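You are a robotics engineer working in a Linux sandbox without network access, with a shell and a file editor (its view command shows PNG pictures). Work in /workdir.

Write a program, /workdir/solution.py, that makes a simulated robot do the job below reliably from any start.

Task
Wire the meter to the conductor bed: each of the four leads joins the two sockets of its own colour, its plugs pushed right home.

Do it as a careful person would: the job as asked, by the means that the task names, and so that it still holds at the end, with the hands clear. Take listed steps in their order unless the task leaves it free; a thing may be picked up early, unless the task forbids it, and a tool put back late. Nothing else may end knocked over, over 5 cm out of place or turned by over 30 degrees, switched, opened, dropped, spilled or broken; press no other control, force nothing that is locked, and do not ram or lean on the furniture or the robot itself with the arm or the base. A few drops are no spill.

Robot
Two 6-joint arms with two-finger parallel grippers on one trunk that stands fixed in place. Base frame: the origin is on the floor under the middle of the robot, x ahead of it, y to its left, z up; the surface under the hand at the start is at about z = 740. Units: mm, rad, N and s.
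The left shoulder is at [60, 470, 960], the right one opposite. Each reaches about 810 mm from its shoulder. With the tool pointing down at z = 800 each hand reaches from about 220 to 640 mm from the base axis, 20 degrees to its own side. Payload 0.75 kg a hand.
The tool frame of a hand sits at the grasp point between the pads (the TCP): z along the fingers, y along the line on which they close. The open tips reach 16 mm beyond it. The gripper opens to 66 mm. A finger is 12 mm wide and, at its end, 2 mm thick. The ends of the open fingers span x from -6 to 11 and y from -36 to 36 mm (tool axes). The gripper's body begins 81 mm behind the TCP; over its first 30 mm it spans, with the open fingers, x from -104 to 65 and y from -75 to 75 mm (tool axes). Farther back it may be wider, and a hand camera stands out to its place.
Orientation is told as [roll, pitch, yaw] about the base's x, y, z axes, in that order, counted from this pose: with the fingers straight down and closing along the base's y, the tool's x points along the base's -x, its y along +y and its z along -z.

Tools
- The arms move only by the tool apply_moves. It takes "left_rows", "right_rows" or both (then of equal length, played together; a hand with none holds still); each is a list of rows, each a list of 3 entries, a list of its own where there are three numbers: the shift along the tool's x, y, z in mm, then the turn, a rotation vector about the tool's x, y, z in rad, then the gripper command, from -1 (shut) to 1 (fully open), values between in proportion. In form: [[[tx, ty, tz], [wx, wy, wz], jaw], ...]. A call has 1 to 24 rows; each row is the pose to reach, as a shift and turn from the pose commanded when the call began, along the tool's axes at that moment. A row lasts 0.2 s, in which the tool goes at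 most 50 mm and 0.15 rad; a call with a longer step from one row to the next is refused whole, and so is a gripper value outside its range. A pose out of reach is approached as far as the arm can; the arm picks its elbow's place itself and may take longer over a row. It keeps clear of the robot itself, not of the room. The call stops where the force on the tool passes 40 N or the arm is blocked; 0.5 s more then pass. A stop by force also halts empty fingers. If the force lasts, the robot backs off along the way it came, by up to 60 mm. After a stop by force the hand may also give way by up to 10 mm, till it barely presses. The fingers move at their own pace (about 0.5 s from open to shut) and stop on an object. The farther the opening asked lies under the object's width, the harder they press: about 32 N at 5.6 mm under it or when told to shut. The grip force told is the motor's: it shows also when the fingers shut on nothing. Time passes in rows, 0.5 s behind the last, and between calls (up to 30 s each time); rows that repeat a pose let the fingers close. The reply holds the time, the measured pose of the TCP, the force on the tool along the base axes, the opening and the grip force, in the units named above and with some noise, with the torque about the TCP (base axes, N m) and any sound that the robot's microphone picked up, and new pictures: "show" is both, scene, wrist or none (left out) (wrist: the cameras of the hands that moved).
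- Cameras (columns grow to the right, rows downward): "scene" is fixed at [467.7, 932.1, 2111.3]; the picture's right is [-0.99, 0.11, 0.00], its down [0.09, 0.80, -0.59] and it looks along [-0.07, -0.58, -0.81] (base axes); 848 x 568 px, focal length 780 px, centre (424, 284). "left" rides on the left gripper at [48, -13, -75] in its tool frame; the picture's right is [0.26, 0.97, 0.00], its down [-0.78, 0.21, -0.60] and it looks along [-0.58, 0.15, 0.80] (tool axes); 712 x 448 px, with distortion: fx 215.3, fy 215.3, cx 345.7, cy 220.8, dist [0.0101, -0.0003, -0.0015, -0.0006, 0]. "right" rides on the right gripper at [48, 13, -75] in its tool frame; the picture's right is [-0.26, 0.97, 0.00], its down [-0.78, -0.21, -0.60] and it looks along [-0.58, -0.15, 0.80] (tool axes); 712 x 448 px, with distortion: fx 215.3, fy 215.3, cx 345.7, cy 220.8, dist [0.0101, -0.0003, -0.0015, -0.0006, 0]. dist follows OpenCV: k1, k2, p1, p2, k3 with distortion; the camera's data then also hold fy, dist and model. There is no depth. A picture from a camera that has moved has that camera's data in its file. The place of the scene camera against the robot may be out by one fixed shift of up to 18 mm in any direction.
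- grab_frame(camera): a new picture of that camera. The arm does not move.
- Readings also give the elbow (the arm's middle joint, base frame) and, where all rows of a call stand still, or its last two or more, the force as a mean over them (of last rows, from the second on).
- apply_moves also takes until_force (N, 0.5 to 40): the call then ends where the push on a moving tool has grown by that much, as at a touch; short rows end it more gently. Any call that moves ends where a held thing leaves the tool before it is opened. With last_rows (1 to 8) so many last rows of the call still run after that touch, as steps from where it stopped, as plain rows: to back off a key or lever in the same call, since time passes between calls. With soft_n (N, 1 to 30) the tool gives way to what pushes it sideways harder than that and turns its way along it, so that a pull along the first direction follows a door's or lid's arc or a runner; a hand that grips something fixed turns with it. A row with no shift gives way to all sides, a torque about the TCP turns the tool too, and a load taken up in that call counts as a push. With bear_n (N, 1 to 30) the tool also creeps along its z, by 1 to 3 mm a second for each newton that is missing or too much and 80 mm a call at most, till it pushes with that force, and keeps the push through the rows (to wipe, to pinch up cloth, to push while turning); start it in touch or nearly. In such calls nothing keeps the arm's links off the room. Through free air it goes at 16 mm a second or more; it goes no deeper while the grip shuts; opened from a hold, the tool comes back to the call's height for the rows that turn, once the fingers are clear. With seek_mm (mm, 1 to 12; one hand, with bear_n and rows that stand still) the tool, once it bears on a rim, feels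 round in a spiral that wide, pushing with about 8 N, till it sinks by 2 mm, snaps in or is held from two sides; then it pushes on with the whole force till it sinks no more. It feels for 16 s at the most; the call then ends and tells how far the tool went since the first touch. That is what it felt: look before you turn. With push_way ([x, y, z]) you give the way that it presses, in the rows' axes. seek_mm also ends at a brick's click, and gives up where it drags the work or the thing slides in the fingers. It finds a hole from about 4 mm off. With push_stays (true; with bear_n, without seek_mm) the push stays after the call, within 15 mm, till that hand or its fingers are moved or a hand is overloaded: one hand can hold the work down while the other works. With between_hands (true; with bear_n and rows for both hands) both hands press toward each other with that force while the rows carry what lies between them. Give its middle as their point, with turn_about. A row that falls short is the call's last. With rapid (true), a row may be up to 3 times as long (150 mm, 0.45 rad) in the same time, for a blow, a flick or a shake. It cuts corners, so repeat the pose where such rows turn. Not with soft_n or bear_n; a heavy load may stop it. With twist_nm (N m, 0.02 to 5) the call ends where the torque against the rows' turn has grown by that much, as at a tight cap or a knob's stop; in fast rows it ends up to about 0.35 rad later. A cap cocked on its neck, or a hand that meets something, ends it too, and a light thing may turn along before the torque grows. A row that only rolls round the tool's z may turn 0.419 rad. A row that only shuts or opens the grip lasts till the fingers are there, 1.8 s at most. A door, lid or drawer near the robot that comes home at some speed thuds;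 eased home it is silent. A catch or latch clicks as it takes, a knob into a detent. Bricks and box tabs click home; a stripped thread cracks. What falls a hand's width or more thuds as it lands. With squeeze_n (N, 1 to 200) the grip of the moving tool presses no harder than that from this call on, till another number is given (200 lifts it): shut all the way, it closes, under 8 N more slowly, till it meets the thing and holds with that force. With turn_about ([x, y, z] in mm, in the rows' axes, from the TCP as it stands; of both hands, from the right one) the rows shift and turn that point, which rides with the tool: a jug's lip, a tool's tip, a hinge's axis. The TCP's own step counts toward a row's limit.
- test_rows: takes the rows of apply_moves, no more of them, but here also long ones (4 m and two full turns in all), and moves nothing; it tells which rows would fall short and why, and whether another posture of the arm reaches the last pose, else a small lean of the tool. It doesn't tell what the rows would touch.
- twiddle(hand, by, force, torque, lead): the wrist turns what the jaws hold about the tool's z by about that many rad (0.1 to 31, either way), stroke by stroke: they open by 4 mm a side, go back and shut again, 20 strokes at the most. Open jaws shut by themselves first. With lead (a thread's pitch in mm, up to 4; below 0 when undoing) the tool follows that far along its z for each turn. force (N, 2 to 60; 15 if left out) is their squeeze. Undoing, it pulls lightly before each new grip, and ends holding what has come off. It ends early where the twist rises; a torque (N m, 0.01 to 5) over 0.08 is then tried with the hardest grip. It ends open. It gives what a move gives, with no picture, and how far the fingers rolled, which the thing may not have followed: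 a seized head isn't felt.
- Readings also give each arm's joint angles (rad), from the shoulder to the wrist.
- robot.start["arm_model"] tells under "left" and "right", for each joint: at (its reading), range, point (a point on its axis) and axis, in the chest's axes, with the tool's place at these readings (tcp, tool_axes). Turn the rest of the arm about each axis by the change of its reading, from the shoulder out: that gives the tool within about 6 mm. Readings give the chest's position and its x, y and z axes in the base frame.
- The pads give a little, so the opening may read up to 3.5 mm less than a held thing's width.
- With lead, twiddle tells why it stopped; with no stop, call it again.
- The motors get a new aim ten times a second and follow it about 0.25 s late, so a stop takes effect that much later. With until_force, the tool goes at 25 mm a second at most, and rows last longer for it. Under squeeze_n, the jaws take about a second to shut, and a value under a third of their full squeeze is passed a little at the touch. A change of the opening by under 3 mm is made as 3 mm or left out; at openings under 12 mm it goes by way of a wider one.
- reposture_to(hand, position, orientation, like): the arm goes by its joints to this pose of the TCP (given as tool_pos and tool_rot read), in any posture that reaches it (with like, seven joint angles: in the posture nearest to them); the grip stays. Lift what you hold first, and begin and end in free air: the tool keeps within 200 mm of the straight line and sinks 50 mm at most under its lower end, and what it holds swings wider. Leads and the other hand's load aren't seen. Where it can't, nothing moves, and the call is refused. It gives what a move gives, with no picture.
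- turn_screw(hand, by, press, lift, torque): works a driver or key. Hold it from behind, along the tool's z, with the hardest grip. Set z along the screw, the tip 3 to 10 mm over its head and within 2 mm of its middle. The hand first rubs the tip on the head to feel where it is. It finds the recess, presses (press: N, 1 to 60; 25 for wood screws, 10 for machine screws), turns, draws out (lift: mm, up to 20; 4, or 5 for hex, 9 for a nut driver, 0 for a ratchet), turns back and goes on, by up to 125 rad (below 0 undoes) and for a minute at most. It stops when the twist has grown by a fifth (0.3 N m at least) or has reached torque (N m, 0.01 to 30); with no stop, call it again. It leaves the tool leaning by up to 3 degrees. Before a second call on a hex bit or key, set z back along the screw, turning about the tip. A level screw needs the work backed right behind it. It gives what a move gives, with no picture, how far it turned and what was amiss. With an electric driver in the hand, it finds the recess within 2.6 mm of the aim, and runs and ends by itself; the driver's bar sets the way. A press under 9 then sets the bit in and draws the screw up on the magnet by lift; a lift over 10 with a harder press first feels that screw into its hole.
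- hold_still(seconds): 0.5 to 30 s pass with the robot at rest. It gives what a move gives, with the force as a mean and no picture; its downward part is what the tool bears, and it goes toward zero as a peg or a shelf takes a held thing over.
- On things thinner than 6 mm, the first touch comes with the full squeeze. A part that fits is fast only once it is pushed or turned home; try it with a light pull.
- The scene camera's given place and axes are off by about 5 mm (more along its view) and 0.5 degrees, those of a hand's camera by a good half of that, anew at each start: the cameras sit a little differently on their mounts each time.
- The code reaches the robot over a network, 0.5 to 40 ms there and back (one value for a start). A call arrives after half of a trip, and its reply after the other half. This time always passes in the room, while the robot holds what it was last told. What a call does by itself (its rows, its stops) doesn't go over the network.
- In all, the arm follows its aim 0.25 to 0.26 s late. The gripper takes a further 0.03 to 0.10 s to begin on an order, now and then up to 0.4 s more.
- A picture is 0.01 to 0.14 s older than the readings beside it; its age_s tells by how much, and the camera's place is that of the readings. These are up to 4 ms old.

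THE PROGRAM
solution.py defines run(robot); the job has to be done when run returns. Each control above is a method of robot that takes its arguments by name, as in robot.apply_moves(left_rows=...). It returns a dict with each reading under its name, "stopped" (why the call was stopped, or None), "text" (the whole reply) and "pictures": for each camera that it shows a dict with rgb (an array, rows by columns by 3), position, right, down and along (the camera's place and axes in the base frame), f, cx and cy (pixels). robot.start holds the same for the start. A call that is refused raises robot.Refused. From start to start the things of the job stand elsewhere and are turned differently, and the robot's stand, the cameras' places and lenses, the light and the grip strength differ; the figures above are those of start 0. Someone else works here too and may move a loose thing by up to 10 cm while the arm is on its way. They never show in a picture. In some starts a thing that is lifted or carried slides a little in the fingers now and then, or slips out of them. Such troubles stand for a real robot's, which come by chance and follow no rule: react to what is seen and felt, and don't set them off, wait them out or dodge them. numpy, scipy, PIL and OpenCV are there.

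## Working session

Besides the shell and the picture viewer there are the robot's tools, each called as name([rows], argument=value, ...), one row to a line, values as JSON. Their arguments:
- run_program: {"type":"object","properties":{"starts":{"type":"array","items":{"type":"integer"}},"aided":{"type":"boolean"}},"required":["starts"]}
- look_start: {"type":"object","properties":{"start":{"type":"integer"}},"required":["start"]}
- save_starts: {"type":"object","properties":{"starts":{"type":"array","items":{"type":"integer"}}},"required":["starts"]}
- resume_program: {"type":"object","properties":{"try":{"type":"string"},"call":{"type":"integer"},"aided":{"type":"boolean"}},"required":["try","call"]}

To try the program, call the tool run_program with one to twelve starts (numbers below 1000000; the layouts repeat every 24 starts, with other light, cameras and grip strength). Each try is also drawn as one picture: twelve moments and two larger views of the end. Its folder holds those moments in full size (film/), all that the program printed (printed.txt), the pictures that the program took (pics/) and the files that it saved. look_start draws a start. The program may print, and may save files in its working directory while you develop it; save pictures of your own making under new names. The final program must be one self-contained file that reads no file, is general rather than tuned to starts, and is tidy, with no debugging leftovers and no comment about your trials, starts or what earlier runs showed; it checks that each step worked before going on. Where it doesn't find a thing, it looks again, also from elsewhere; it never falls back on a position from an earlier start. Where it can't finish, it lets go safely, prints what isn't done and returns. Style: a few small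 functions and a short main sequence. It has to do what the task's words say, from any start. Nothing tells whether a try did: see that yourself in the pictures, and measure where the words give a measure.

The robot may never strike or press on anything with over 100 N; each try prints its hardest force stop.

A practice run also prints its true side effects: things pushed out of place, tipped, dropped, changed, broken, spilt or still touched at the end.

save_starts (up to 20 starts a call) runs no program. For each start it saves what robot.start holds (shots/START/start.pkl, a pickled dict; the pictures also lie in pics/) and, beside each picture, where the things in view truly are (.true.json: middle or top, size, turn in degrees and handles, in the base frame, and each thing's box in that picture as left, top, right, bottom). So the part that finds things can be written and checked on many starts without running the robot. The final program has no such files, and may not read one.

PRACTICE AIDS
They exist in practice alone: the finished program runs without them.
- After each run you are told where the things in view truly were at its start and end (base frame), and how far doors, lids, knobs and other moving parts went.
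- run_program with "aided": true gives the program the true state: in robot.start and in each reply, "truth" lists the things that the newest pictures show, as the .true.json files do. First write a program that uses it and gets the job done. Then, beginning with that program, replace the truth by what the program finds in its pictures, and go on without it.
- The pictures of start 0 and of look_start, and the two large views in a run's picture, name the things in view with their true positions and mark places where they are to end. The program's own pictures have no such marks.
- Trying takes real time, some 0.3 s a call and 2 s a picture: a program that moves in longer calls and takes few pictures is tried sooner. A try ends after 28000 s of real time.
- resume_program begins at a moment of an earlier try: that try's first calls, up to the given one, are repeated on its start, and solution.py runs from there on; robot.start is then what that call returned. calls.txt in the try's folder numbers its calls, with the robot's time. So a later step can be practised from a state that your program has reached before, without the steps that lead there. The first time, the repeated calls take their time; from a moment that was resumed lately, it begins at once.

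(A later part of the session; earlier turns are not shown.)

```bash
cd /workdir; wc -l dev/main.py; sed -n 1,450p dev/main.py
```

```text
1299 dev/main.py
"""Wire the meter to the conductor bed: every lead joins the two sockets of its own colour.

Sockets and plugs are found with the hand cameras by fitting their outlines. A plug is taken from the
table, lined up with its socket as seen between the fingers, eased in, pressed home and checked.
"""
from contextlib import contextmanager, suppress
from dataclasses import dataclass

import cv2
import numpy as np
from scipy import ndimage
from scipy.optimize import least_squares
from scipy.spatial.transform import Rotation

COLOURS = ("blue", "black", "red", "yellow")
UP = np.array([0.0, 0.0, 1.0])
DOWN = np.diag([-1.0, 1.0, -1.0])
TABLE = 740.0
PLATE_X, PLATE_Z = 180.0, 830.0  # front and top of the robot's own base plate
CASE_HEIGHT, LOOP_HEIGHT = 105.0, 130.0  # how high the meter and the loops of the cords may stand

# Plug: pin length, and radius against the distance behind its shoulder. Socket: the coloured ring's radii.
PIN, BARREL = 16.0, 6.2
PROFILE = ([0.0, 29.0, 32.0, 43.0], [BARREL, BARREL, 4.1, 2.6])
RING_OUTER, RING_INNER = 11.1, 5.05
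CORD, SLACK = 2.0, 330.0  # a cord's radius, and how far a free end may safely be drawn from the plugged one

# One finger in tool axes, y counted from its pad: corners of its hull, and the edges that its camera sees.
FINGER = np.array([(-1.5, 0, 16), (7.5, 0, 16), (7.5, 2, 16), (-17.7, 4.8, -24), (17, 18, -24), (-30, 7.5, -48),
                   (27, 5.5, -46), (25, 26, -46), (-30, 36, -60), (20, 26, -66), (-30, 7, -80)])
FINGER_EDGES = np.array([[(-17.7, 4.8, -24), (-1.5, 0, 16)], [(0, 0, 16), (6, 0, 16)],
                         [(7.4, 4.3, 16), (11.1, 13.8, -4)]])
PALM = np.array([(-35, 75, -81), (35, 75, -81), (-104, 30, -81), (65, 30, -81)])

# The grip: the fingers lean towards the pin, so that their knuckles stay clear of the socket's panel.
LEAN = np.radians(22)
GRIP = np.array([0.9, 0.0, 11.8])
BEHIND, TIGHT = 17.0, 4.0  # how far behind its shoulder a plug is gripped, and the least room that the hand needs
THICK, AJAR, OPEN, WIDE = 12.6, 17.0, 26.0, 66.0  # openings; from the first on, more than a plug is in the grip

# The six moving joints: their places in the readings, their friction (rad) and their give (rad per N mm).
JOINTS = [0, 1, 3, 4, 5, 6]
FRICTION = np.array([2.0, 15.0, 8.0, 3.0, 4.5, 4.0]) / 1000
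GIVE = 1 / np.array([80e3, 280e3, 350e3, 90e3, 110e3, 100e3])
SWING = 9200.0  # the most torque asked of the first joint; with more the arm counts as blocked
import pickle  #DBG
np.set_printoptions(precision=2, suppress=True, linewidth=220)  #DBG
LIMIT = 1800  #DBG
DBG = dict(file=None, n=0, arm=None)  #DBG
def log(*a):  #DBG
    DBG["file"] = DBG["file"] or open("log.txt", "w")  #DBG
    print(f"{DBG['arm'].reply['time']:.0f}" if DBG["arm"] else "", *a, file=DBG["file"], flush=True)  #DBG
def truth(arm, colour, near):  #DBG
    t = [(t["centre"], t["tilt"], t.get("yaw")) for t in arm.reply.get("truth", []) if t["name"].startswith(colour) and "plug" in t["name"]]  #DBG
    return min(t, key=lambda t: np.linalg.norm(t[0] - near)) if t else ""  #DBG


class Setback(Exception):
    """A step did not work out."""


class Hemmed(Setback):
    """The plug that comes with this lies where it cannot be gripped cleanly."""


@dataclass(eq=False)
class Thing:
    """A plug (at its shoulder, way of its pin) or a socket (at its mouth, way into it)."""
    colour: str
    at: np.ndarray
    way: np.ndarray
    score: float = 1.0  # how well its picture matches
    crowded: float = 0.0
    gap: float = None  # of a socket: how far its plug seems to stand out; None while it is empty
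    snapped: bool = False
    home: bool = False


# ---------------------------------------------------------------- geometry

def unit(v):
    return v / np.linalg.norm(v, axis=-1, keepdims=True)


def turn(v):
    return Rotation.from_rotvec(v).as_matrix()


def turn_of(R):
    return Rotation.from_matrix(R).as_rotvec()


def heading(yaw, pitch=0.0):
    return np.array([np.cos(yaw) * np.cos(pitch), np.sin(yaw) * np.cos(pitch), np.sin(pitch)])


def angles(way):
    return np.arctan2(way[1], way[0]), np.arcsin(way[2])


def lattice(*ranges):
    return np.stack(np.meshgrid(*ranges, indexing="ij"), -1).reshape(-1, len(ranges)).astype(float)


def around(size, step):
    return np.arange(-(size // step), size // step + 1) * step


def hand_axes(yaw, lean=0.0, roll=0.0):
    """Tool axes for a level pin of this yaw: the fingers lean towards the pin and are rolled about it."""
    return Rotation.from_euler("yxz", [-lean, roll, yaw]).as_matrix() @ DOWN


def pin_way(lean):
    return np.array([-np.cos(lean), 0.0, np.sin(lean)])


def both_sides(points):
    return np.r_[points, points * [1, -1, 1]]


def lookup(image, uv):
    return ndimage.map_coordinates(image, [uv[..., 1], uv[..., 0]], float, order=1)


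# ---------------------------------------------------------------- pictures

class View:
    """A hand camera's picture with its place, its colours and the part that the fingers leave free."""

    def __init__(self, picture, p, R, width, offset, skew):
        self.p, self.R, self.width = p, R, width
        self.eye = p + (picture["position"] - p) @ skew - R @ offset
        self.axes = Rotation.from_matrix([picture[k] for k in ("right", "down", "along")]).as_matrix() @ skew
        self.focal = np.array([picture["f"], picture.get("fy", picture["f"])])
        self.centre = np.array([picture["cx"], picture["cy"]])
        self.dist = picture.get("dist", np.zeros(5))
        self.rgb = np.asarray(picture["rgb"])
        free = np.ones(self.rgb.shape[:2], np.uint8)
        for finger in np.split(both_sides(FINGER + [0, width / 2, 0]), 2):
            cv2.fillConvexPoly(free, cv2.convexHull(self.project(p + finger @ R.T).round().astype(np.int32)), 0)
        self.free = cv2.erode(free, np.ones((5, 5)), borderValue=0)
        self.white = self.table_colour()
        self.mask = {colour: np.int8((200 * mask - 100) * self.free) for colour, mask in self.masks().items()}
        self.lasts = []  #DBG

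    def table_colour(self):
        uv = self.project(lattice(np.arange(230, 500, 4), around(500, 4), [TABLE]))
        uv = uv[lookup(self.free, uv) > 0.5].astype(int)
        seen = self.rgb[uv[:, 1], uv[:, 0]] if len(uv) > 20 else self.rgb[self.free > 0]
        return np.median(seen[seen.sum(1) >= 0.75 * np.percentile(seen.sum(1), 95)], 0) + 1e-3

    def tones(self):
        """Red, green and blue against the table's colour."""
        return np.array([self.rgb[..., k] / white for k, white in enumerate(self.white)], np.float32)

    def tint(self, colour):
        """An image that is high where the colour is."""
        red, green, blue = self.tones()
        if colour == "black":
            return -np.minimum(np.max([red, green, 0.7 * blue], 0), 0.7)
        return {"blue": blue - 1.3 * red, "red": red - green, "yellow": green - blue}[colour]

    def masks(self):
        red, green, blue = tones = self.tones()
        scale = 0.35 * np.maximum(tones.max(0), 0.3)
        masks = {colour: np.clip(self.tint(colour) / scale - 0.65, 0, 1) for colour in COLOURS if colour != "black"}
        light = np.max([red, green, 0.7 * blue], 0)
        shade = light / cv2.morphologyEx(light + 0.01, cv2.MORPH_CLOSE, np.ones((55, 55)))
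        return masks | {"black": np.clip((0.68 - shade) / 0.25, 0, 1) * (1 - np.max(list(masks.values()), 0))}

    def project(self, points):
        ahead = (points - self.eye) @ self.axes.T
        x, y = np.moveaxis(np.clip(ahead[..., :2] / np.maximum(ahead[..., 2:], 1e-3), -4, 4), -1, 0)
        r = np.minimum(x * x + y * y, 9)
        k1, k2, p1, p2, k3 = self.dist
        gain = 1 + r * (k1 + r * (k2 + r * k3))
        return np.stack([x * gain + 2 * p1 * x * y + p2 * (r + 2 * x * x),
                         y * gain + 2 * p2 * x * y + p1 * (r + 2 * y * y)], -1) * self.focal + self.centre

    def shows(self, colour, points):
        """Per point: 0.5 where the colour shows, -0.5 where it does not, 0 where the point is hidden."""
        return lookup(self.mask[colour], self.project(points)) / 200

    def match(self, colour, inside, outside):
        return self.shows(colour, inside).mean(-1) - self.shows(colour, outside).mean(-1)


def find_edges(image, uv, along, reach):
    """Where the image falls most steeply across an outline: the places, the normals and the steepness."""
    normal = along[:, ::-1] * [-1, 1]
    steps = around(reach + 3, 0.25)
    line = uv[:, None] + steps[:, None] * normal[:, None]
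    cut = sum(lookup(image, line + k * along[:, None]) for k in (-1, 0, 1)) / 3
    fall = -4 * ndimage.gaussian_filter1d(cut, 3, axis=1, order=1)
    best = np.argmax(fall[:, 12:-12], 1) + 12
    before, peak, after = (fall[np.arange(len(uv)), best + k] for k in (-1, 0, 1))
    shift = steps[best] + 0.125 * np.clip((before - after) / np.minimum(before - 2 * peak + after, -1e-6), -2, 2)
    return uv + shift[:, None] * normal, normal, peak


def fit(view, image, outline, start, spread, reaches, prior=None, masked=True):
    """Adjust the parameters of an outline to the picture; gives them and the share of the outline that fits."""
    x = np.array(start, float)
    prior = x.copy() if prior is None else prior
    for reach in reaches:
        points, ways = outline(x)
        uv = view.project(points)
        along = unit(view.project(points + 0.1 * ways) - uv + 1e-9)
        found, normal, steep = find_edges(image, uv, along, reach)
        seen = (np.minimum(lookup(view.free, found), lookup(view.free, uv)) > 0.9) | (not masked)
        if seen.sum() < 8:
            return x, 0.0
        used = seen & (steep > max(0.015, 0.25 * np.percentile(steep[seen], 80)))

        def misses(x):
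            return ((view.project(outline(x)[0]) - found) * normal).sum(1)[used]

        def residuals(x):
            miss = misses(x)
            return np.r_[miss / (1 + (5 * miss / reach) ** 2) ** 0.25, 0.4 * (x - prior) / spread]

        x = least_squares(residuals, x, x_scale=spread, max_nfev=12).x
    view.lasts.append((view.project(outline(x)[0]), found, used, 0))  #DBG
    return x, (abs(misses(x)) < 0.8).sum() / max(seen.sum(), 0.5 * len(seen))


def finger_outline(view, offset):
    first, last = FINGER_EDGES[:, 0], FINGER_EDGES[:, 1]
    points = np.linspace(first, last, 11)[1:-1].reshape(-1, 3) + [0, view.width / 2, 0]
    ways = np.tile(unit(last - first), (9, 1))
    return view.p + (both_sides(points) + offset) @ view.R.T, np.r_[-ways, ways * [1, -1, 1]] @ view.R.T


def plug_outline(eye, at, way):
    """Points and directions of a plug's silhouette: the rim of its shoulder, then its sides from there on."""
    side = unit(np.cross(way, eye - at))
    front = np.cross(side, way)
    ahead = (eye - at) @ way
    arc = np.radians(np.linspace(-50, 50, 9))[:, None]
    rim = at + BARREL * (np.sin(arc) * side - np.sign(ahead) * np.cos(arc) * front)
    rim_ways = np.sin(arc) * front + np.sign(ahead) * np.cos(arc) * side
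    back = np.repeat(np.r_[np.linspace(2.5, 27.5, 12), 29.8, 31, np.linspace(34, 41, 5)], 2)[:, None]
    sign = np.resize([-1, 1], back.shape)
    radius = np.interp(back, *PROFILE)
    slope = (radius - np.interp(back + 0.1, *PROFILE)) / 0.1
    cos = np.clip((radius + slope * (ahead + back)) / ((eye - at) @ front), -0.95, 0.95)
    out = cos * front + sign * np.sqrt(1 - cos ** 2) * side
    return np.r_[rim, at - back * way + radius * out], np.r_[rim_ways, sign * (way + slope * out)]


def circle(at, way, radius, degrees):
    side = unit(np.cross(UP, way))
    arc = np.radians(degrees)[:, None]
    out = np.cos(arc) * side + np.sin(arc) * np.cross(way, side)
    return at + radius * out, np.cross(out, way)


def ring_outline(at, way, swell):
    outer, outer_ways = circle(at, way, RING_OUTER + swell, np.arange(0, 360, 10))
    inner, inner_ways = circle(at, way, RING_INNER - swell, np.arange(0, 360, 20))
    return np.r_[outer, inner], np.r_[outer_ways, -inner_ways]


def plug_marks(view, at, way, marks):
    """Points given as (ahead of the shoulder, beside the axis), for many poses of a plug at once."""
    way = np.broadcast_to(way, at.shape)
    return at[:, None] + np.asarray(marks) @ np.stack([way, unit(np.cross(way, view.eye - at))], 1)


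def plug_match(view, colour, at, way):
    inside = np.r_[lattice((-3, -10, -17, -24), (-4, 0, 4)), lattice((-33, -38, -43, -48), [0])]
    outside = np.r_[lattice((-3, -13, -23), (-10, 10)), lattice((-37, -44), (-7, 7)), lattice((9, 14, 20), (-4, 4))]
    return view.match(colour, plug_marks(view, at, way, inside), plug_marks(view, at, way, outside))


def overlaid(view, plug, height=0):
    """The share of a plug's barrel, or of the air above it, that shows the colour of another lead."""
    barrel = plug_marks(view, plug.at[None] + height * UP, plug.way, lattice(np.arange(-28, 0, 2), (-3, 0, 3)))
    return sum((view.shows(colour, barrel) > 0.1).mean() for colour in COLOURS if colour != plug.colour)


def crowding(view, plug, radius=BARREL):
    """How much is in the way of a grip: up to 0.5 for things beside the plug, up to 1 more for a cord across it."""
    sides = np.arange(radius + 5, 18, 3)
    beside = plug_marks(view, plug.at[None], plug.way, lattice(around(12, 2) - BEHIND, np.r_[-sides, sides]))
    taken = sum((view.shows(colour, beside) > 0.1).mean() for colour in COLOURS)
    return min(0.5, 2.5 * (taken + overlaid(view, plug, 15))) + min(1, 8 * overlaid(view, plug))


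def fit_lying(view, colour, middle, way):
    """Fit a plug whose barrel lies about here; gives it with a merit that also counts a cord at the right end."""
    tint = view.tint(colour)
    if colour == "black":
        tint = -0.35 * np.log(0.02 - tint)  # sets the plug off against its own shadow
    x, quality = fit(view, tint, lambda x: plug_outline(view.eye, x[:3], heading(*x[3:])),
                     [*middle + 15 * way, *angles(way)], [15, 15, 15, 0.5, 0.05], (6, 4, 2, 2))
    plug = Thing(colour, x[:3], heading(*x[3:]), score=quality)
    ends = [plug.at + np.outer(np.arange(*span), plug.way) for span in ((-54, -34, 3), (5, 28, 3))]
    return quality + 0.4 * view.match(colour, *ends), plug


def lying_plugs(view, colour, spots):
    """The plugs of a colour that lie on the table at any of the spots."""
    spots = spots[view.shows(colour, spots[:, None] + lattice((-2.5, 2.5), (-2.5, 2.5), [0])).mean(1) > 0.2]
    ways = [heading(yaw) for yaw in np.arange(0, 2 * np.pi, np.pi / 16)]
    scores = np.array([plug_match(view, colour, spots + 15 * way, way) for way in ways])
    rays, plugs = unit(spots - view.eye), []
    while len(spots) and scores.max() > 0.65:
        w, k = np.unravel_index(scores.argmax(), scores.shape)
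        offsets, distance = spots - spots[k], np.linalg.norm(spots[k] - view.eye)
        same = (abs(offsets @ ways[w]) < 25) & (abs(offsets @ np.cross(UP, ways[w])) < 8)
        fits = []
        for nearer in (0, 18, -15) if distance < 200 else [0]:
            if all(merit < 1.05 for merit, _ in fits):
                fits += [fit_lying(view, colour, spots[j] - nearer * rays[j], ways[i])
                         for i, j in ((w, k), (w - 16, np.argmax(same * scores[w - 16])))]
        merit, plug = max(fits, key=lambda found: found[0])
        if merit > 0.7 and plug.score > 0.5 and abs(plug.at[2] - spots[k, 2]) < 8 + 0.12 * distance:
            plug.dbg = np.array([plug.score, scores.max(), crowding(view, plug), merit])  #DBG
            plug.score, plug.crowded = min(merit / 1.3, scores.max()), crowding(view, plug)
            plugs.append(plug)
            axis = plug.at - np.outer(np.arange(0, 50, 4), plug.way) - view.eye
            same |= (np.linalg.norm(np.cross(rays[:, None], axis), axis=2) < 7).any(1) & (merit > 0.9)
        scores[:, same] = 0
    return plugs


def cord_pieces(view, colour, spots):
    """Straight pieces of a cord at any of the spots, each as the plug that would be gripped in the same way."""
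    spots = spots - (BARREL - CORD) * UP
    spots = spots[view.shows(colour, spots) > 0]
    ways = [heading(yaw) for yaw in np.arange(0, np.pi, np.pi / 24)]
    lines = [lattice(around(15, 3), sides) for sides in ((-0.7, 0.7), (-7, -4.5), (4.5, 7))]
    shown = np.array([[view.shows(colour, plug_marks(view, spots, way, line)).mean(1) for way in ways]
                      for line in lines])
    scores, pieces = shown[0] - shown[1:].max(0), []
    while len(spots) and scores.max() > 0.52:
        w, k = np.unravel_index(scores.argmax(), scores.shape)
        for way in (ways[w], -ways[w]):
            pieces.append(Thing(colour, spots[k] + BEHIND * way + (BARREL - CORD) * UP, way))
            pieces[-1].crowded = crowding(view, pieces[-1], CORD)
            pieces[-1].dbg = np.array([scores.max(), pieces[-1].crowded])  #DBG
        scores[:, np.linalg.norm(spots - spots[k], axis=1) < 10] = 0
    return pieces


def find_rings(view, colour, spots, way, doubt=0.1):
    """The empty sockets of a colour at any of the spots, the clearest first."""
    marks = [circle(0, way, radius, np.arange(0, 360, step))[0] for radius, step in ((8, 30), (14.5, 30), (3.5, 90))]
    spots = spots[view.shows(colour, spots[:, None] + marks[0][::3]).max(1) > 0]
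    scores = view.match(colour, spots[:, None] + marks[0], spots[:, None] + np.vstack(marks[1:]))
    while len(spots) and scores.max() > 0.35:
        best = spots[scores.argmax()]
        x, quality = fit(view, view.tint(colour), lambda x: ring_outline(x[:3], heading(*x[3:5]), x[5]),
                         [*best, *angles(way), 0], [15, 15, 15, doubt, doubt, 0.3], (4, 3, 2))
        view.ring = np.array([quality, scores.max(), x[5]])  #DBG
        if quality > 0.7:
            yield Thing(colour, x[:3], heading(*x[3:5]), score=quality)
        scores[np.linalg.norm(np.cross(spots - best, unit(best - view.eye)), axis=1) < 15] = 0


def held_plug(view, colour):
    """The plug between the fingers in tool axes, or None."""
    def pose(x):
        way = pin_way(LEAN + x[3]) + [0, x[4], 0]
        return GRIP + x[0] * way + [0, x[1], -x[2]], way

    def seen_pose(x):
        at, way = pose(x)
        return view.p + view.R @ at, view.R @ way

    starts = lattice(np.arange(2, 32, 2), [0], np.arange(-4, 9, 2), np.radians(around(45, 5)), [0])
    at, way = np.array([seen_pose(x) for x in starts]).transpose(1, 0, 2)
    scores = plug_match(view, colour, at, way)
    if scores.max() < 0.45:
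        return None
    usual = np.array([BEHIND, 0, 0, 0, 0])
    fits = [fit(view, view.tint(colour), lambda x: plug_outline(view.eye, *seen_pose(x)), start,
                [8, 1, 2, 0.15, 0.03], (5, 3, 2, 2), usual) for start in (usual, starts[scores.argmax()])]
    x, quality = max(fits, key=lambda found: found[1] - 0.3 * abs(found[0][3]))
    view.held = np.r_[x, quality, scores.max()]  #DBG
    return Thing(colour, *pose(x)) if quality > 0.6 else None


def seated_plug(view, socket):
    """A socket as it shows with its plug in it, or None."""
    def outline(x):
        way = heading(*x[3:5])
        points, ways = plug_outline(view.eye, x[:3], way)
        arc, arc_ways = circle(x[:3] + x[5] * way, way, RING_OUTER, np.arange(-10, 191, 10))
        return np.r_[points[19:], arc], np.r_[ways[19:], arc_ways]

    spots = socket.at + lattice(np.arange(-16, 9, 2), around(16, 2), around(16, 4))
    scores = plug_match(view, socket.colour, spots, socket.way)
    if scores.max() < 0.5:
        return None
    x = spots[scores.argmax()]
    for _ in range(2):
        x, quality = max((fit(view, view.tint(socket.colour), outline, [*x[:3], *angles(socket.way), gap],
                              [15, 15, 15, 0.03, 0.02, 5], (6, 4, 2, 2)) for gap in (0, 7)), key=lambda found: found[1])
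    view.seated = np.r_[x, quality, scores.max()]  #DBG
    mouth = x[:3] + x[5] * heading(*x[3:5])
    if quality < 0.75 or not -4 < x[5] < PIN or np.linalg.norm(mouth - socket.at) > 22:
        return None
    return Thing(socket.colour, mouth, heading(x[3]), gap=x[5])


# ---------------------------------------------------------------- arms

class Arm:
    """One arm. Its joints sag and stick, so each is aimed beyond the angle at which it is to stop."""

    def __init__(self, robot, side):
        self.robot, self.side, self.sign = robot, side, 1 if side == "left" else -1
        model, chest = robot.start["arm_model"][side], np.array(robot.start["chest position"])
        self.zero, self.range, self.axes = (np.array(model[key])[JOINTS] for key in ("at", "range", "axis"))
        self.axes = unit(self.axes)
        self.points = np.array(model["point"])[JOINTS] + chest
        self.tcp = np.array(model["tcp"]) + chest
        self.tool = Rotation.from_matrix(np.transpose(model["tool_axes"])).as_matrix()
        self.offset, self.skew = np.zeros(3), np.eye(3)  # how the camera's place and the hand's axes are misread
        self.snapped, self.tugs = False, []
        self.note(robot.start)
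        self.aim = self.q - 0.6 * self.lag(self.q)
        self.jaw, self.gentle, self.busy, self.other = WIDE, False, False, None

    def note(self, reply):
        self.reply = reply
        self.snapped |= "snap" in str(reply.get("heard"))
        self.p = np.array(reply[self.side + "_tool_pos"], float)
        R = Rotation.from_euler("xyz", reply[self.side + "_tool_rot"]).as_matrix() @ DOWN
        self.q = self.solve(self.p, R, np.array(reply[self.side + "_joint angles"])[JOINTS])[0]
        self.R, self.width = self.skew.T @ R, reply[self.side + "_width"]
        DBG["arm"] = self  #DBG
        if reply is not self.robot.start:  #DBG
            open("pics.txt", "a").write(f"{reply['time']} " * len(reply["pictures"]))  #DBG
            open("truth.txt", "a").write(repr((reply["time"], self.side, self.p.tolist(), [(t["name"][:3], t["centre"], t.get("corners")) for t in reply.get("truth", [])])) + "\n")  #DBG

    def pose(self, q):
        """Place, axes and Jacobian of the tool."""
        R, shift, axes, points = np.eye(3), np.zeros(3), [], []
        for step, axis, point in zip(turn(self.axes * (q - self.zero)[:, None]), self.axes, self.points):
            axes.append(R @ axis)
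            points.append(R @ point + shift)
            shift, R = R @ (point - step @ point) + shift, R @ step
        p = R @ self.tcp + shift
        return p, R @ self.tool, np.c_[np.cross(axes, p - np.array(points)), 200 * np.array(axes)].T

    def solve(self, p, R, q):
```

```bash
cd /workdir; sed -n 450,900p dev/main.py
```

```text
    def solve(self, p, R, q):
        for _ in range(25):
            at, axes, J = self.pose(q)
            miss = np.r_[p - at, 200 * turn_of(R @ axes.T)]
            if np.linalg.norm(miss) < 0.01:
                break
            step = np.linalg.solve(J.T @ J + np.eye(6), J.T @ miss)
            q = np.clip(q + step * min(1, 0.3 / abs(step).max()), *self.range.T)
        return q, np.linalg.norm(miss) < 1

    def route(self, q, p, R, step, swing):
        """Joint angles on the way to a pose: turning the way round that the wrist allows, and hopping over cords."""
        ends = []
        for at, axes in (self.pose(q)[:2], (p, R)):
            lean, roll, yaw = Rotation.from_matrix(axes @ DOWN).as_euler("yxz")
            ends.append(np.r_[at, (yaw + np.pi + self.sign * 0.8) % (2 * np.pi) - np.pi - self.sign * 0.8, -lean, roll])
        change = ends[1] - ends[0]
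        count = int(max(np.linalg.norm(change[:3]) / step, np.linalg.norm(change[3:]) / swing)) + 1
        poses, route = np.linspace(*ends, count + 1), []
        gone = np.linalg.norm(poses[:, :2] - ends[0][:2], axis=1)
        if gone[-1] > 80:
            hop = np.minimum(ends[0][2] + gone, ends[1][2] + gone[::-1])
            poses[:, 2] = np.maximum(poses[:, 2], np.minimum(hop, TABLE + LOOP_HEIGHT))
        for pose in poses[1:]:
            q, reached = self.solve(pose[:3], hand_axes(*pose[3:]), q)
            route.append(q)
        return route if reached else None

    def ease(self, p, R):
        """How freely the arm moves at a pose: 0 out of reach, 55 at best."""
        route = self.route(self.zero, p, self.skew @ R, 150, 0.6)
        if route is None or abs(route[-1][:, None] - self.range).min() < 0.08:
            return 0.0
        return min(55.0, np.linalg.svd(self.pose(route[-1])[2], compute_uv=False)[-1])

    def lag(self, q, way=0.0):
        stretch = np.linalg.norm((self.pose(q)[0] - self.points[0])[:2])
        return np.array([0, 0.027 + 5e-5 * (stretch - 450), 0, 0, 0, 0]) - way * FRICTION

    def send(self, aims, show="none", **options):
        """Play joint aims as rows, with the other arm out of the way; tells whether they ran to their end."""
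        if self.other.busy:
            self.other.park()
        self.busy, fine = True, [self.aim]
        for aim in aims:
            (p0, R0, _), (p, R, _) = self.pose(fine[-1]), self.pose(aim)
            size = max(np.linalg.norm(p - p0) / 40, 8 * np.linalg.norm(turn_of(R0.T @ R)),
                       4 * abs(aim - fine[-1]).max())
            fine += list(np.linspace(fine[-1], aim, int(size) + 2)[1:])
        for first in range(1, len(fine), 24):
            p0, R0, _ = self.pose(self.aim)
            batch = fine[first:first + 24]
            rows = [[(R0.T @ (p - p0)).tolist(), turn_of(R0.T @ R).tolist(), self.jaw / 33 - 1]
                    for p, R, _ in map(self.pose, batch)]
            last = first + 24 >= len(fine)
            try:
                self.note(self.robot.apply_moves(**{self.side + "_rows": rows}, **options,
                                                 show=show if last else "none"))
            except self.robot.Refused as refusal:
                raise Setback("the move was refused") from refusal
            self.aim = batch[-1]
            if self.reply["stopped"]:
                log("STOP", self.reply["stopped"], self.p)  #DBG
                self.aim = self.q - self.lag(self.q)
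                return False
        return True

    def go(self, p, R, step=24, show="none"):
        route = self.route(self.q, p, self.skew @ R, step, 0.1)
        if route is None:
            raise Setback("the place is out of reach")
        rest, aim, way, aims = self.q, self.aim, np.zeros(6), []
        for q in route:
            moves = (abs(q - rest) > 0.0012) | ((q - rest) * way > 0)
            way, rest = np.where(moves, np.sign(q - rest), way), np.where(moves, q, rest)
            aim = np.where(moves, q - self.lag(q, way), aim)
            aims.append(aim)
        if not self.send(aims + [aim], show):
            raise Setback("the move was stopped")
        self.aim = aim + 0.6 * np.clip(self.q - rest, -0.02, 0.02)

    def strain(self, way, force, wiggle, level, share):
        """Joint aims that make the tool push at this level, with a share of the friction of shoulder and elbow."""
        J, side = self.pose(self.q)[2], np.cross(UP, way)
        phase = np.linspace(0, 2 * np.pi, 13 if wiggle else 1)[:, None]
        loads = force * way + wiggle * (0.5 * np.sin(2 * phase) * side - np.sin(phase) * UP)
        torques = loads @ J[:3, :1]
        loads -= side * (torques - np.clip(torques, -SWING, SWING)) / (side @ J[:3, 0])
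        slide = np.clip(2000 * np.linalg.solve(J, np.r_[way, 0, 0, 0]), -1, 1) * [1, share, share, 1, 1, 1]
        sink = np.linalg.solve(J, np.r_[1.3 * np.clip(level - self.p[2], -3, 3) * UP, 0, 0, 0])
        aims = self.q + sink - self.lag(self.q, slide) + GIVE * (loads @ J[:3])
        aims[:, -1:] += 0.006 * wiggle * np.sin(2 * phase)
        return aims

    def press(self, way, force, level, wiggle=0.0):
        """Push with a force, wiggling if asked. Friction counts towards the force stop, so less is tried after one."""
        for share in (1, 0.5, 0):
            aims = self.strain(way, force, wiggle, level, share)
            self.dbg = share, (self.p[2] - level).round(1)  #DBG
            if self.send([*np.linspace(self.aim, aims[0], 4)[1:], *aims, aims[-1]]) or self.snapped:
                return

    def relax(self):
        self.send([self.q - self.lag(self.q)] * 2)

    def grip(self, jaw, gentle=False):
        """Move the fingers. A gentle grip lets a cord slip through that is caught somewhere."""
        options = {} if gentle == self.gentle else {"squeeze_n": 10 if gentle else 200}
        self.jaw, self.gentle = jaw, gentle
        if not self.send([self.aim] * 3, **options):
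            self.send([self.aim] * 3)

    def holds(self):
        return self.jaw == 0 and self.width > 8

    def view(self):
        width = self.width + 1.4 * self.holds()
        return View(self.reply["pictures"][self.side], self.p, self.R, width, self.offset, self.skew)

    def trim(self, ring, way):
        """Learn how the hand's axes are misread from a ring that is known to face this way; gives its place."""
        slant = turn(np.cross(way, ring.way))
        self.skew, self.R = self.skew @ slant, slant.T @ self.R
        return self.p + (ring.at - self.p) @ slant

    def look(self, p, R, step=24):
        self.go(p, R, step, "wrist")
        return self.view()

    def overlook(self, p, R):
        """A view from high up. The fingers shut to clear it, but only there, where no cord can be between them."""
        if self.jaw:
            self.go(p, R)
            self.jaw = 0
            self.send([self.aim] * 3, "wrist")
            return self.view()
        return self.look(p, R)

    def park(self):
        if self.p[2] < TABLE + LOOP_HEIGHT:
            self.go(np.r_[np.clip(self.p[0] - 20, 260, 440), self.p[1], TABLE + LOOP_HEIGHT + 10], self.R)
        self.go(np.array([320, 340 * self.sign, TABLE + 220]), hand_axes(0, LEAN))
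        self.busy = False

    def find_fingers(self):
        """Learn how the camera sits on its mount from where the open fingers show."""
        view = self.view()
        fits = [fit(view, view.tint("black"), lambda x: finger_outline(view, x), start, [10, 10, 10],
                    (20, 12, 6, 3, 2), np.zeros(3), masked=False) for start in ([0, 0, 0], [-5, 0, 6], [5, 0, -6])]
        self.offset = max(fits, key=lambda found: found[1])[0]


# ---------------------------------------------------------------- planning

def nearest(things, at):
    return min(things, key=lambda thing: np.linalg.norm(thing.at - at))


def unfinished(sockets):
    return sorted({socket.colour for socket in sockets if socket.gap is None})


def started(plug, sockets):
    return any(socket.colour == plug.colour and socket.gap is not None for socket in sockets)


def before_panels(p, sockets, room):
    """The place nearest to p that leaves this room in front of the panels."""
    socket = nearest(sockets, p)
    p = p - max(0, room - (socket.at - p) @ socket.way) * socket.way
    return np.r_[max(p[0], PLATE_X + 65), p[1:]]


def roomy(arm, p, R, sockets, room):
    """A pose near a wanted one that keeps off the panels and is within the arm's reach."""
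    p = before_panels(p, sockets, room)
    places = np.linspace(p, [340, 250 * arm.sign, p[2]], 16)
    return next((place for place in places if arm.ease(place, R) > 8), p), R


def clearance(p, R, sockets):
    """The least room between the open hand and the panels, the plugs in them and the robot's plate."""
    corners = np.r_[FINGER + [0, OPEN / 2, 0], PALM]
    points = p + both_sides(np.r_[corners, (corners + corners[2]) / 2]) @ R.T
    rooms = [np.maximum(points[:, 0] - PLATE_X, points[:, 2] - PLATE_Z)]
    panel = nearest(sockets, p)
    rooms.append(np.maximum((panel.at - points) @ panel.way, points[:, 2] - TABLE - CASE_HEIGHT))
    for socket in sockets:
        if socket.gap is not None:
            for back in (10, 30, 50):
                rooms.append(np.linalg.norm(points - socket.at + back * socket.way, axis=1) - 12)
    return np.min(rooms)


def grip_pose(plug, lean, roll):
    """The tool pose in which the fingertips are just on the table on both sides of a lying plug."""
    R = hand_axes(angles(plug.way)[0], lean, roll)
    depth = (BARREL - (BARREL + 2) * abs(np.sin(roll))) / np.cos(roll)
    lowest = FINGER[1] if lean > 0 else FINGER[0]
    hold = np.array([FINGER[1, 0] / 2 + FINGER[0, 0] / 2, 0, 16])
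    upward = np.array([-np.sin(lean), 0, -np.cos(lean)])
    hold = hold + ((lowest - hold) @ upward + depth) * upward
    return plug.at - BEHIND * plug.way - R @ hold, R


def plan_grip(arm, plug, sockets, most_roll=30):
    """The cost, lean and roll of the best grip on a lying plug; the cost is endless where there is none."""
    options = []
    for lean, roll in lattice(np.degrees([LEAN]).tolist() + [8, -8], around(most_roll, 10)):
        pose = grip_pose(plug, *np.radians([lean, roll]))
        cost = abs(roll) + 2 * abs(np.degrees(LEAN) - lean) + 3 * max(0, 15 - clearance(*pose, sockets))
        options.append((cost, *np.radians([lean, roll])))
    best = (np.inf, LEAN, 0.0)
    for cost, lean, roll in sorted(options):
        if cost < best[0]:
            ease = arm.ease(*grip_pose(plug, lean, roll))
            best = min(best, (cost + max(0, 35 - ease) if ease > 12 else np.inf, lean, roll))
    return best


def plan_roll(arm, at, way):
    """The roll with which the arm best holds a plug in a pose, and the ease of it."""
    options = []
    for roll in np.radians(around(30, 10)):
        R = hand_axes(angles(way)[0], LEAN, roll)
        options.append((arm.ease(at - R @ (GRIP + BEHIND * pin_way(LEAN)), R) - 35 * abs(roll), roll))
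    return max(options)


def lever(arm, socket):
    """How far beside the shoulder the push on a socket passes; from far across the arm cannot push hard."""
    return abs(np.cross(socket.at - arm.points[0], socket.way)[2])


def margin(plug, sockets):
    """How far a plug lies from the table's edge or from the panels, where it would be hard to get."""
    return min(plug.at[0] - PLATE_X, nearest(sockets, plug.at).at[0] + 35 - plug.at[0])


def in_lane(thing, socket, length):
    """Whether a thing lies in front of a socket, where the cord from it comes down."""
    offset = socket.at - thing.at + BEHIND * thing.way
    return -20 < offset @ socket.way < length and abs(np.cross(offset, socket.way)[2]) < 38


def urgency(plug, plugs, sockets):
    """How soon a plug should be taken. Of a loose lead, the end that is left lying swings away from the other."""
    least = min(margin(other, sockets) for other in plugs if other.colour == plug.colour)
    if started(plug, sockets):
        return 40 - 0.3 * least
    return -0.3 * least - 2 * (margin(plug, sockets) - least)


def choose_socket(arm, plug, plugs, sockets):
    """The cost of the best socket that an arm can push a plug into, and the socket or None."""
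    others = [other for other in plugs if other.colour != plug.colour or np.linalg.norm(other.at - plug.at) > 35]
    options = [(np.inf, None)]
    for socket in sockets:
        if socket.colour == plug.colour and socket.gap is None and lever(arm, socket) < 515:
            covered = {other.colour for other in others if in_lane(other, socket, 220)}
            cost = 70 * len(covered) - 35 * (plug.colour in covered) + 0.05 * np.linalg.norm(socket.at - plug.at)
            if plan_roll(arm, socket.at, socket.way)[0] > 12:
                options.append((cost, socket))
    return min(options, key=lambda option: option[0])


def plan_job(arm, plug, plugs, sockets):
    """The costs of an arm's grip on a plug and of what follows, and the socket: None if it must change hands."""
    grip, lean, roll = plan_grip(arm, plug, sockets)
    cost, socket = choose_socket(arm, plug, plugs, sockets)
    if grip == np.inf:
        return 100, 150 + lever(arm, Thing(plug.colour, plug.at, heading(0))), socket
    if socket is None:
        cost = 60 + 200 * (not started(plug, sockets)) + choose_socket(arm.other, plug, plugs, sockets)[0]
    return grip, min(cost, 30) if clearance(*grip_pose(plug, lean, roll), sockets) < TIGHT else cost, socket


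def tried(plug, attempts):
    """The arms that have taken on a plug at this place in vain."""
    return [arm for arm, other in attempts if other.colour == plug.colour and np.linalg.norm(other.at - plug.at) < 40]


def choose_job(arms, plugs, sockets, attempts):
    """The arm, plug and socket to take on next, or None. A hard grip is not put off, as it gets no easier."""
    jobs = []
    for plug in (plug for plug in plugs if plug.colour in unfinished(sockets)):
        failed, options = tried(plug, attempts), []
        for arm in arms:
            grip, cost, socket = plan_job(arm, plug, plugs, sockets)
            cost += grip + 60 * failed.count(arm) + 0.1 * np.linalg.norm(plug.at[:2] - arm.points[0, :2])
            options.append((cost, grip, arm, socket))
        cost, grip, arm, socket = min(options, key=lambda option: option[0])
        cost += 60 * (plug.crowded + len(failed)) + 100 * (1 - plug.score) - urgency(plug, plugs, sockets)
        if len(failed) < 4 and cost < np.inf:
            jobs.append((cost - 0.75 * grip, arm, plug, socket))
    log("  jobs", [(round(j[0]), j[1].side[0], j[2].colour, j[2].at[:2].round(), j[3] and round(j[3].at[1])) for j in sorted(jobs, key=lambda j: j[0])[:8]])  #DBG
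    return min(jobs, key=lambda job: job[0])[1:] if jobs else None


def clear_spot(views, sockets, near, sides):
    """A place for a plug between the edge and the panels and between two values of y, clear of what the views show."""
    front = nearest(sockets, near).at[0] - 114
    places = lattice(np.arange(290, max(front, 300), 10), np.arange(min(sides), max(sides) + 1, 10), [TABLE + BARREL])
    patch = lattice(around(60, 4), around(48, 4), [0])
    weight = np.exp(-(patch[:, 0] / 40) ** 2 - (patch[:, 1] / 28) ** 2)
    taken = sum((view.shows(colour, places[:, None] + patch) > 0) @ weight for view in views for colour in COLOURS)
    return places[np.argmin(taken + 0.03 * np.linalg.norm(places - near, axis=1))]


# ---------------------------------------------------------------- looking

def inspect(arm, socket, empty=False):
    """Look at a socket from close by: note where it is, and whether its plug is missing or stands well out."""
    R = hand_axes(angles(socket.way)[0], LEAN, plan_roll(arm, socket.at, socket.way)[1])
    arm.jaw = WIDE
    for side, height in ((0, 40), (12, 55), (-12, 30)):
        p = socket.at - 55 * socket.way + [0, side, height]
        view = arm.look(np.r_[p[:2], max(p[2], TABLE + 70)], R)
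        filled = None if empty else seated_plug(view, socket)
        spots = socket.at + lattice(around(20, 20), around(36, 2), around(36, 2))
        ring = None if filled else next(find_rings(view, socket.colour, spots, socket.way), None)
        log("inspect", arm.side, socket.colour, socket.at, "seated", getattr(view, "seated", None), "ring", ring and (ring.at, ring.way, view.ring), truth(arm, socket.colour, socket.at) if socket.gap is not None else "")  #DBG
        if filled:
            socket.at, socket.gap = arm.trim(filled, socket.way), filled.gap
        elif ring and ring.score > (0.75 if socket.gap is None else 0.9):
            socket.at, socket.gap = arm.trim(ring, socket.way), None
            socket.snapped = socket.home = False
        else:
            continue
        return True
    return False


def handiest(arms, socket):
    return min(arms, key=lambda arm: lever(arm, socket))


def spot_sockets(arm, p, sockets):
    """Look at the panels from a place, and add the sockets that are new and stand in line with the others."""
    view = arm.overlook(p, hand_axes(0, np.radians(40)))
    spots = lattice((450, 490, 530, 570), around(540, 2), np.arange(TABLE + 10, TABLE + 80, 2))
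    rings = [ring for colour in COLOURS for ring in find_rings(view, colour, spots, heading(0))]
    log("rings", arm.side, [(r.colour, r.at.round()) for r in rings])  #DBG
    row = [thing.at for thing in sockets + rings if thing.colour != "black"]
    for ring in sorted(rings, key=lambda ring: -arm.sign * ring.at[1]) if len(row) > 1 else []:
        known = [socket.at for socket in sockets if socket.colour == ring.colour]
        new = len(known) < 2 and all(np.linalg.norm(at - ring.at) > 100 for at in known)
        in_line = (abs(ring.at - np.median(row, 0))[[0, 2]] < 30).all()
        socket = Thing(ring.colour, ring.at, heading(0))
        if new and in_line and lever(arm, socket) < 515 and inspect(arm, socket, empty=True):
            sockets.append(socket)


def find_sockets(arms):
    """All sockets that can be found. They stand in one row, which tells the way into them."""
    sockets = []
    places = (370, 170, 160), (360, 330, 150), (360, 40, 140), (400, 240, 130), (320, 420, 150), (400, 100, 150)
    for x, y, z in places:
        for arm in arms:
            if len(sockets) < 2 * len(COLOURS):
                with suppress(Setback):
                    spot_sockets(arm, np.array([x, y * arm.sign, TABLE + z]), sockets)
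    if len(sockets) > 4:
        x, y, _ = np.transpose([socket.at for socket in sockets])
        for socket in sockets:
            socket.way = heading(-np.arctan(np.polyfit(y, x, 1)[0]))
    log("sockets", [(s.colour, s.at.round()) for s in sockets], sockets[0].way)  #DBG
    return sockets


def survey(arm, sockets, wide=False):
    """Views of the arm's side of the table."""
    places = ((0, 320), (-130, 320), (-150, 20), (-20, 20), (-70, 180)) if wide else ((0, 120), (-125, 120))
    front = min(420, min(socket.at[0] for socket in sockets) - 70)
    views = []
    for x, y in places if unfinished(sockets) else []:
        with suppress(Setback):
            p = np.array([max(front + x, 270), y * arm.sign, TABLE + 200])
            views.append(arm.overlook(p, hand_axes(0, np.radians(0 if x else 8))))
    return views


def loose_plugs(views, sockets):
    """The plugs that the views show lying on the table. One plug may come up several times."""
    spots = lattice(np.arange(PLATE_X, 580, 2), around(560, 2), [TABLE + BARREL])
    plugs = []
    for view in views:
        for plug in (plug for colour in unfinished(sockets) for plug in lying_plugs(view, colour, spots)):
            ray = unit(plug.at - view.eye)
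            stuck = any(s.colour == plug.colour and s.gap is not None and plug.way @ s.way > 0.9 and
                        np.linalg.norm(np.cross(s.at - view.eye, ray)) < 40 for s in sockets)
            plug.at = view.eye + ray * (TABLE + BARREL - view.eye[2]) / ray[2]
            plug.way = heading(angles(plug.way)[0])
            if not stuck and plug.at[0] > PLATE_X and (margin(plug, sockets) > 75 or plug.score > 0.74):
                plugs.append(plug)
    log("survey", [(p.colour, p.at[:2].round(), round(np.degrees(angles(p.way)[0])), p.dbg) for p in plugs])  #DBG
    return plugs


def free_pieces(view, colour, sockets, middle, size):
    """The pieces of a cord near a place that lie on the open table, not hanging from a socket."""
    spots = np.r_[middle[:2], TABLE + BARREL] + lattice(around(size, 1.5), around(size, 1.5), [0])
    spots = spots[(spots[:, 0] > PLATE_X + 30) & (spots[:, 0] < nearest(sockets, middle).at[0] - 20)]
    return [piece for piece in cord_pieces(view, colour, spots)
            if not any(s.colour == colour and s.gap is not None and in_lane(piece, s, 150) for s in sockets)]


def hidden_plug(views, colour, sockets):
    """Where a plug that does not show is likely to be: beyond where its cord runs off the open table."""
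    pieces = [piece for view in views for piece in free_pieces(view, colour, sockets, view.p, 200)]
    if not pieces:
        return None
    piece = min(pieces, key=lambda piece: margin(piece, sockets))
    log("hidden", colour, piece.at, piece.way, len(pieces))  #DBG
    return Thing(colour, piece.at + 70 * piece.way, piece.way, score=0.0)


def find_again(view, plug, span, find=lying_plugs):
    """The plug or piece of cord in a view that agrees best with one seen before, or None."""
    spots = plug.at - BEHIND * plug.way + lattice(around(span, 2), around(span, 2), [0])
    found = find(view, plug.colour, spots)
    log("  again", span, [(p.at, round(np.degrees(angles(p.way)[0])), p.dbg) for p in found[:4]], truth(DBG["arm"], plug.colour, plug.at))  #DBG
    costs = [np.linalg.norm(other.at - plug.at) - 10 * other.way @ plug.way - 30 * other.score for other in found]
    return found[np.argmin(costs)] if found else None


# ---------------------------------------------------------------- handling

def hover_over(arm, plug, sockets):
    """Find a plug again from above it, also where it has been moved meanwhile."""
    def look(height, span):
        cost, lean, roll = plan_grip(arm, plug, sockets)
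        p, R = grip_pose(plug, lean, roll)
        p, R = np.r_[p[:2] - 15 * plug.way[:2], TABLE + height], R if cost < np.inf else hand_axes(0, LEAN)
        return find_again(arm.look(*roomy(arm, p, R, sockets, 55)), plug, span)

    for _ in range(3):
        found = look(83, 60)
        if found and np.linalg.norm(found.at - plug.at) < 45 and found.way @ plug.way > 0.7:
            return found
        found = found or look(148, 130)
        if not found:
            raise Setback("the plug is not where it was seen")
        plug = Thing(plug.colour, np.r_[found.at[:2], TABLE + BARREL], found.way)
    raise Hemmed(plug)


def come_down(arm, thing, lean, roll, find):
    """Bring the open fingers to just above a lying thing, correcting by sight; gives the thing as last seen."""
    def look(height):
        p, R = grip_pose(thing, lean, roll)
```

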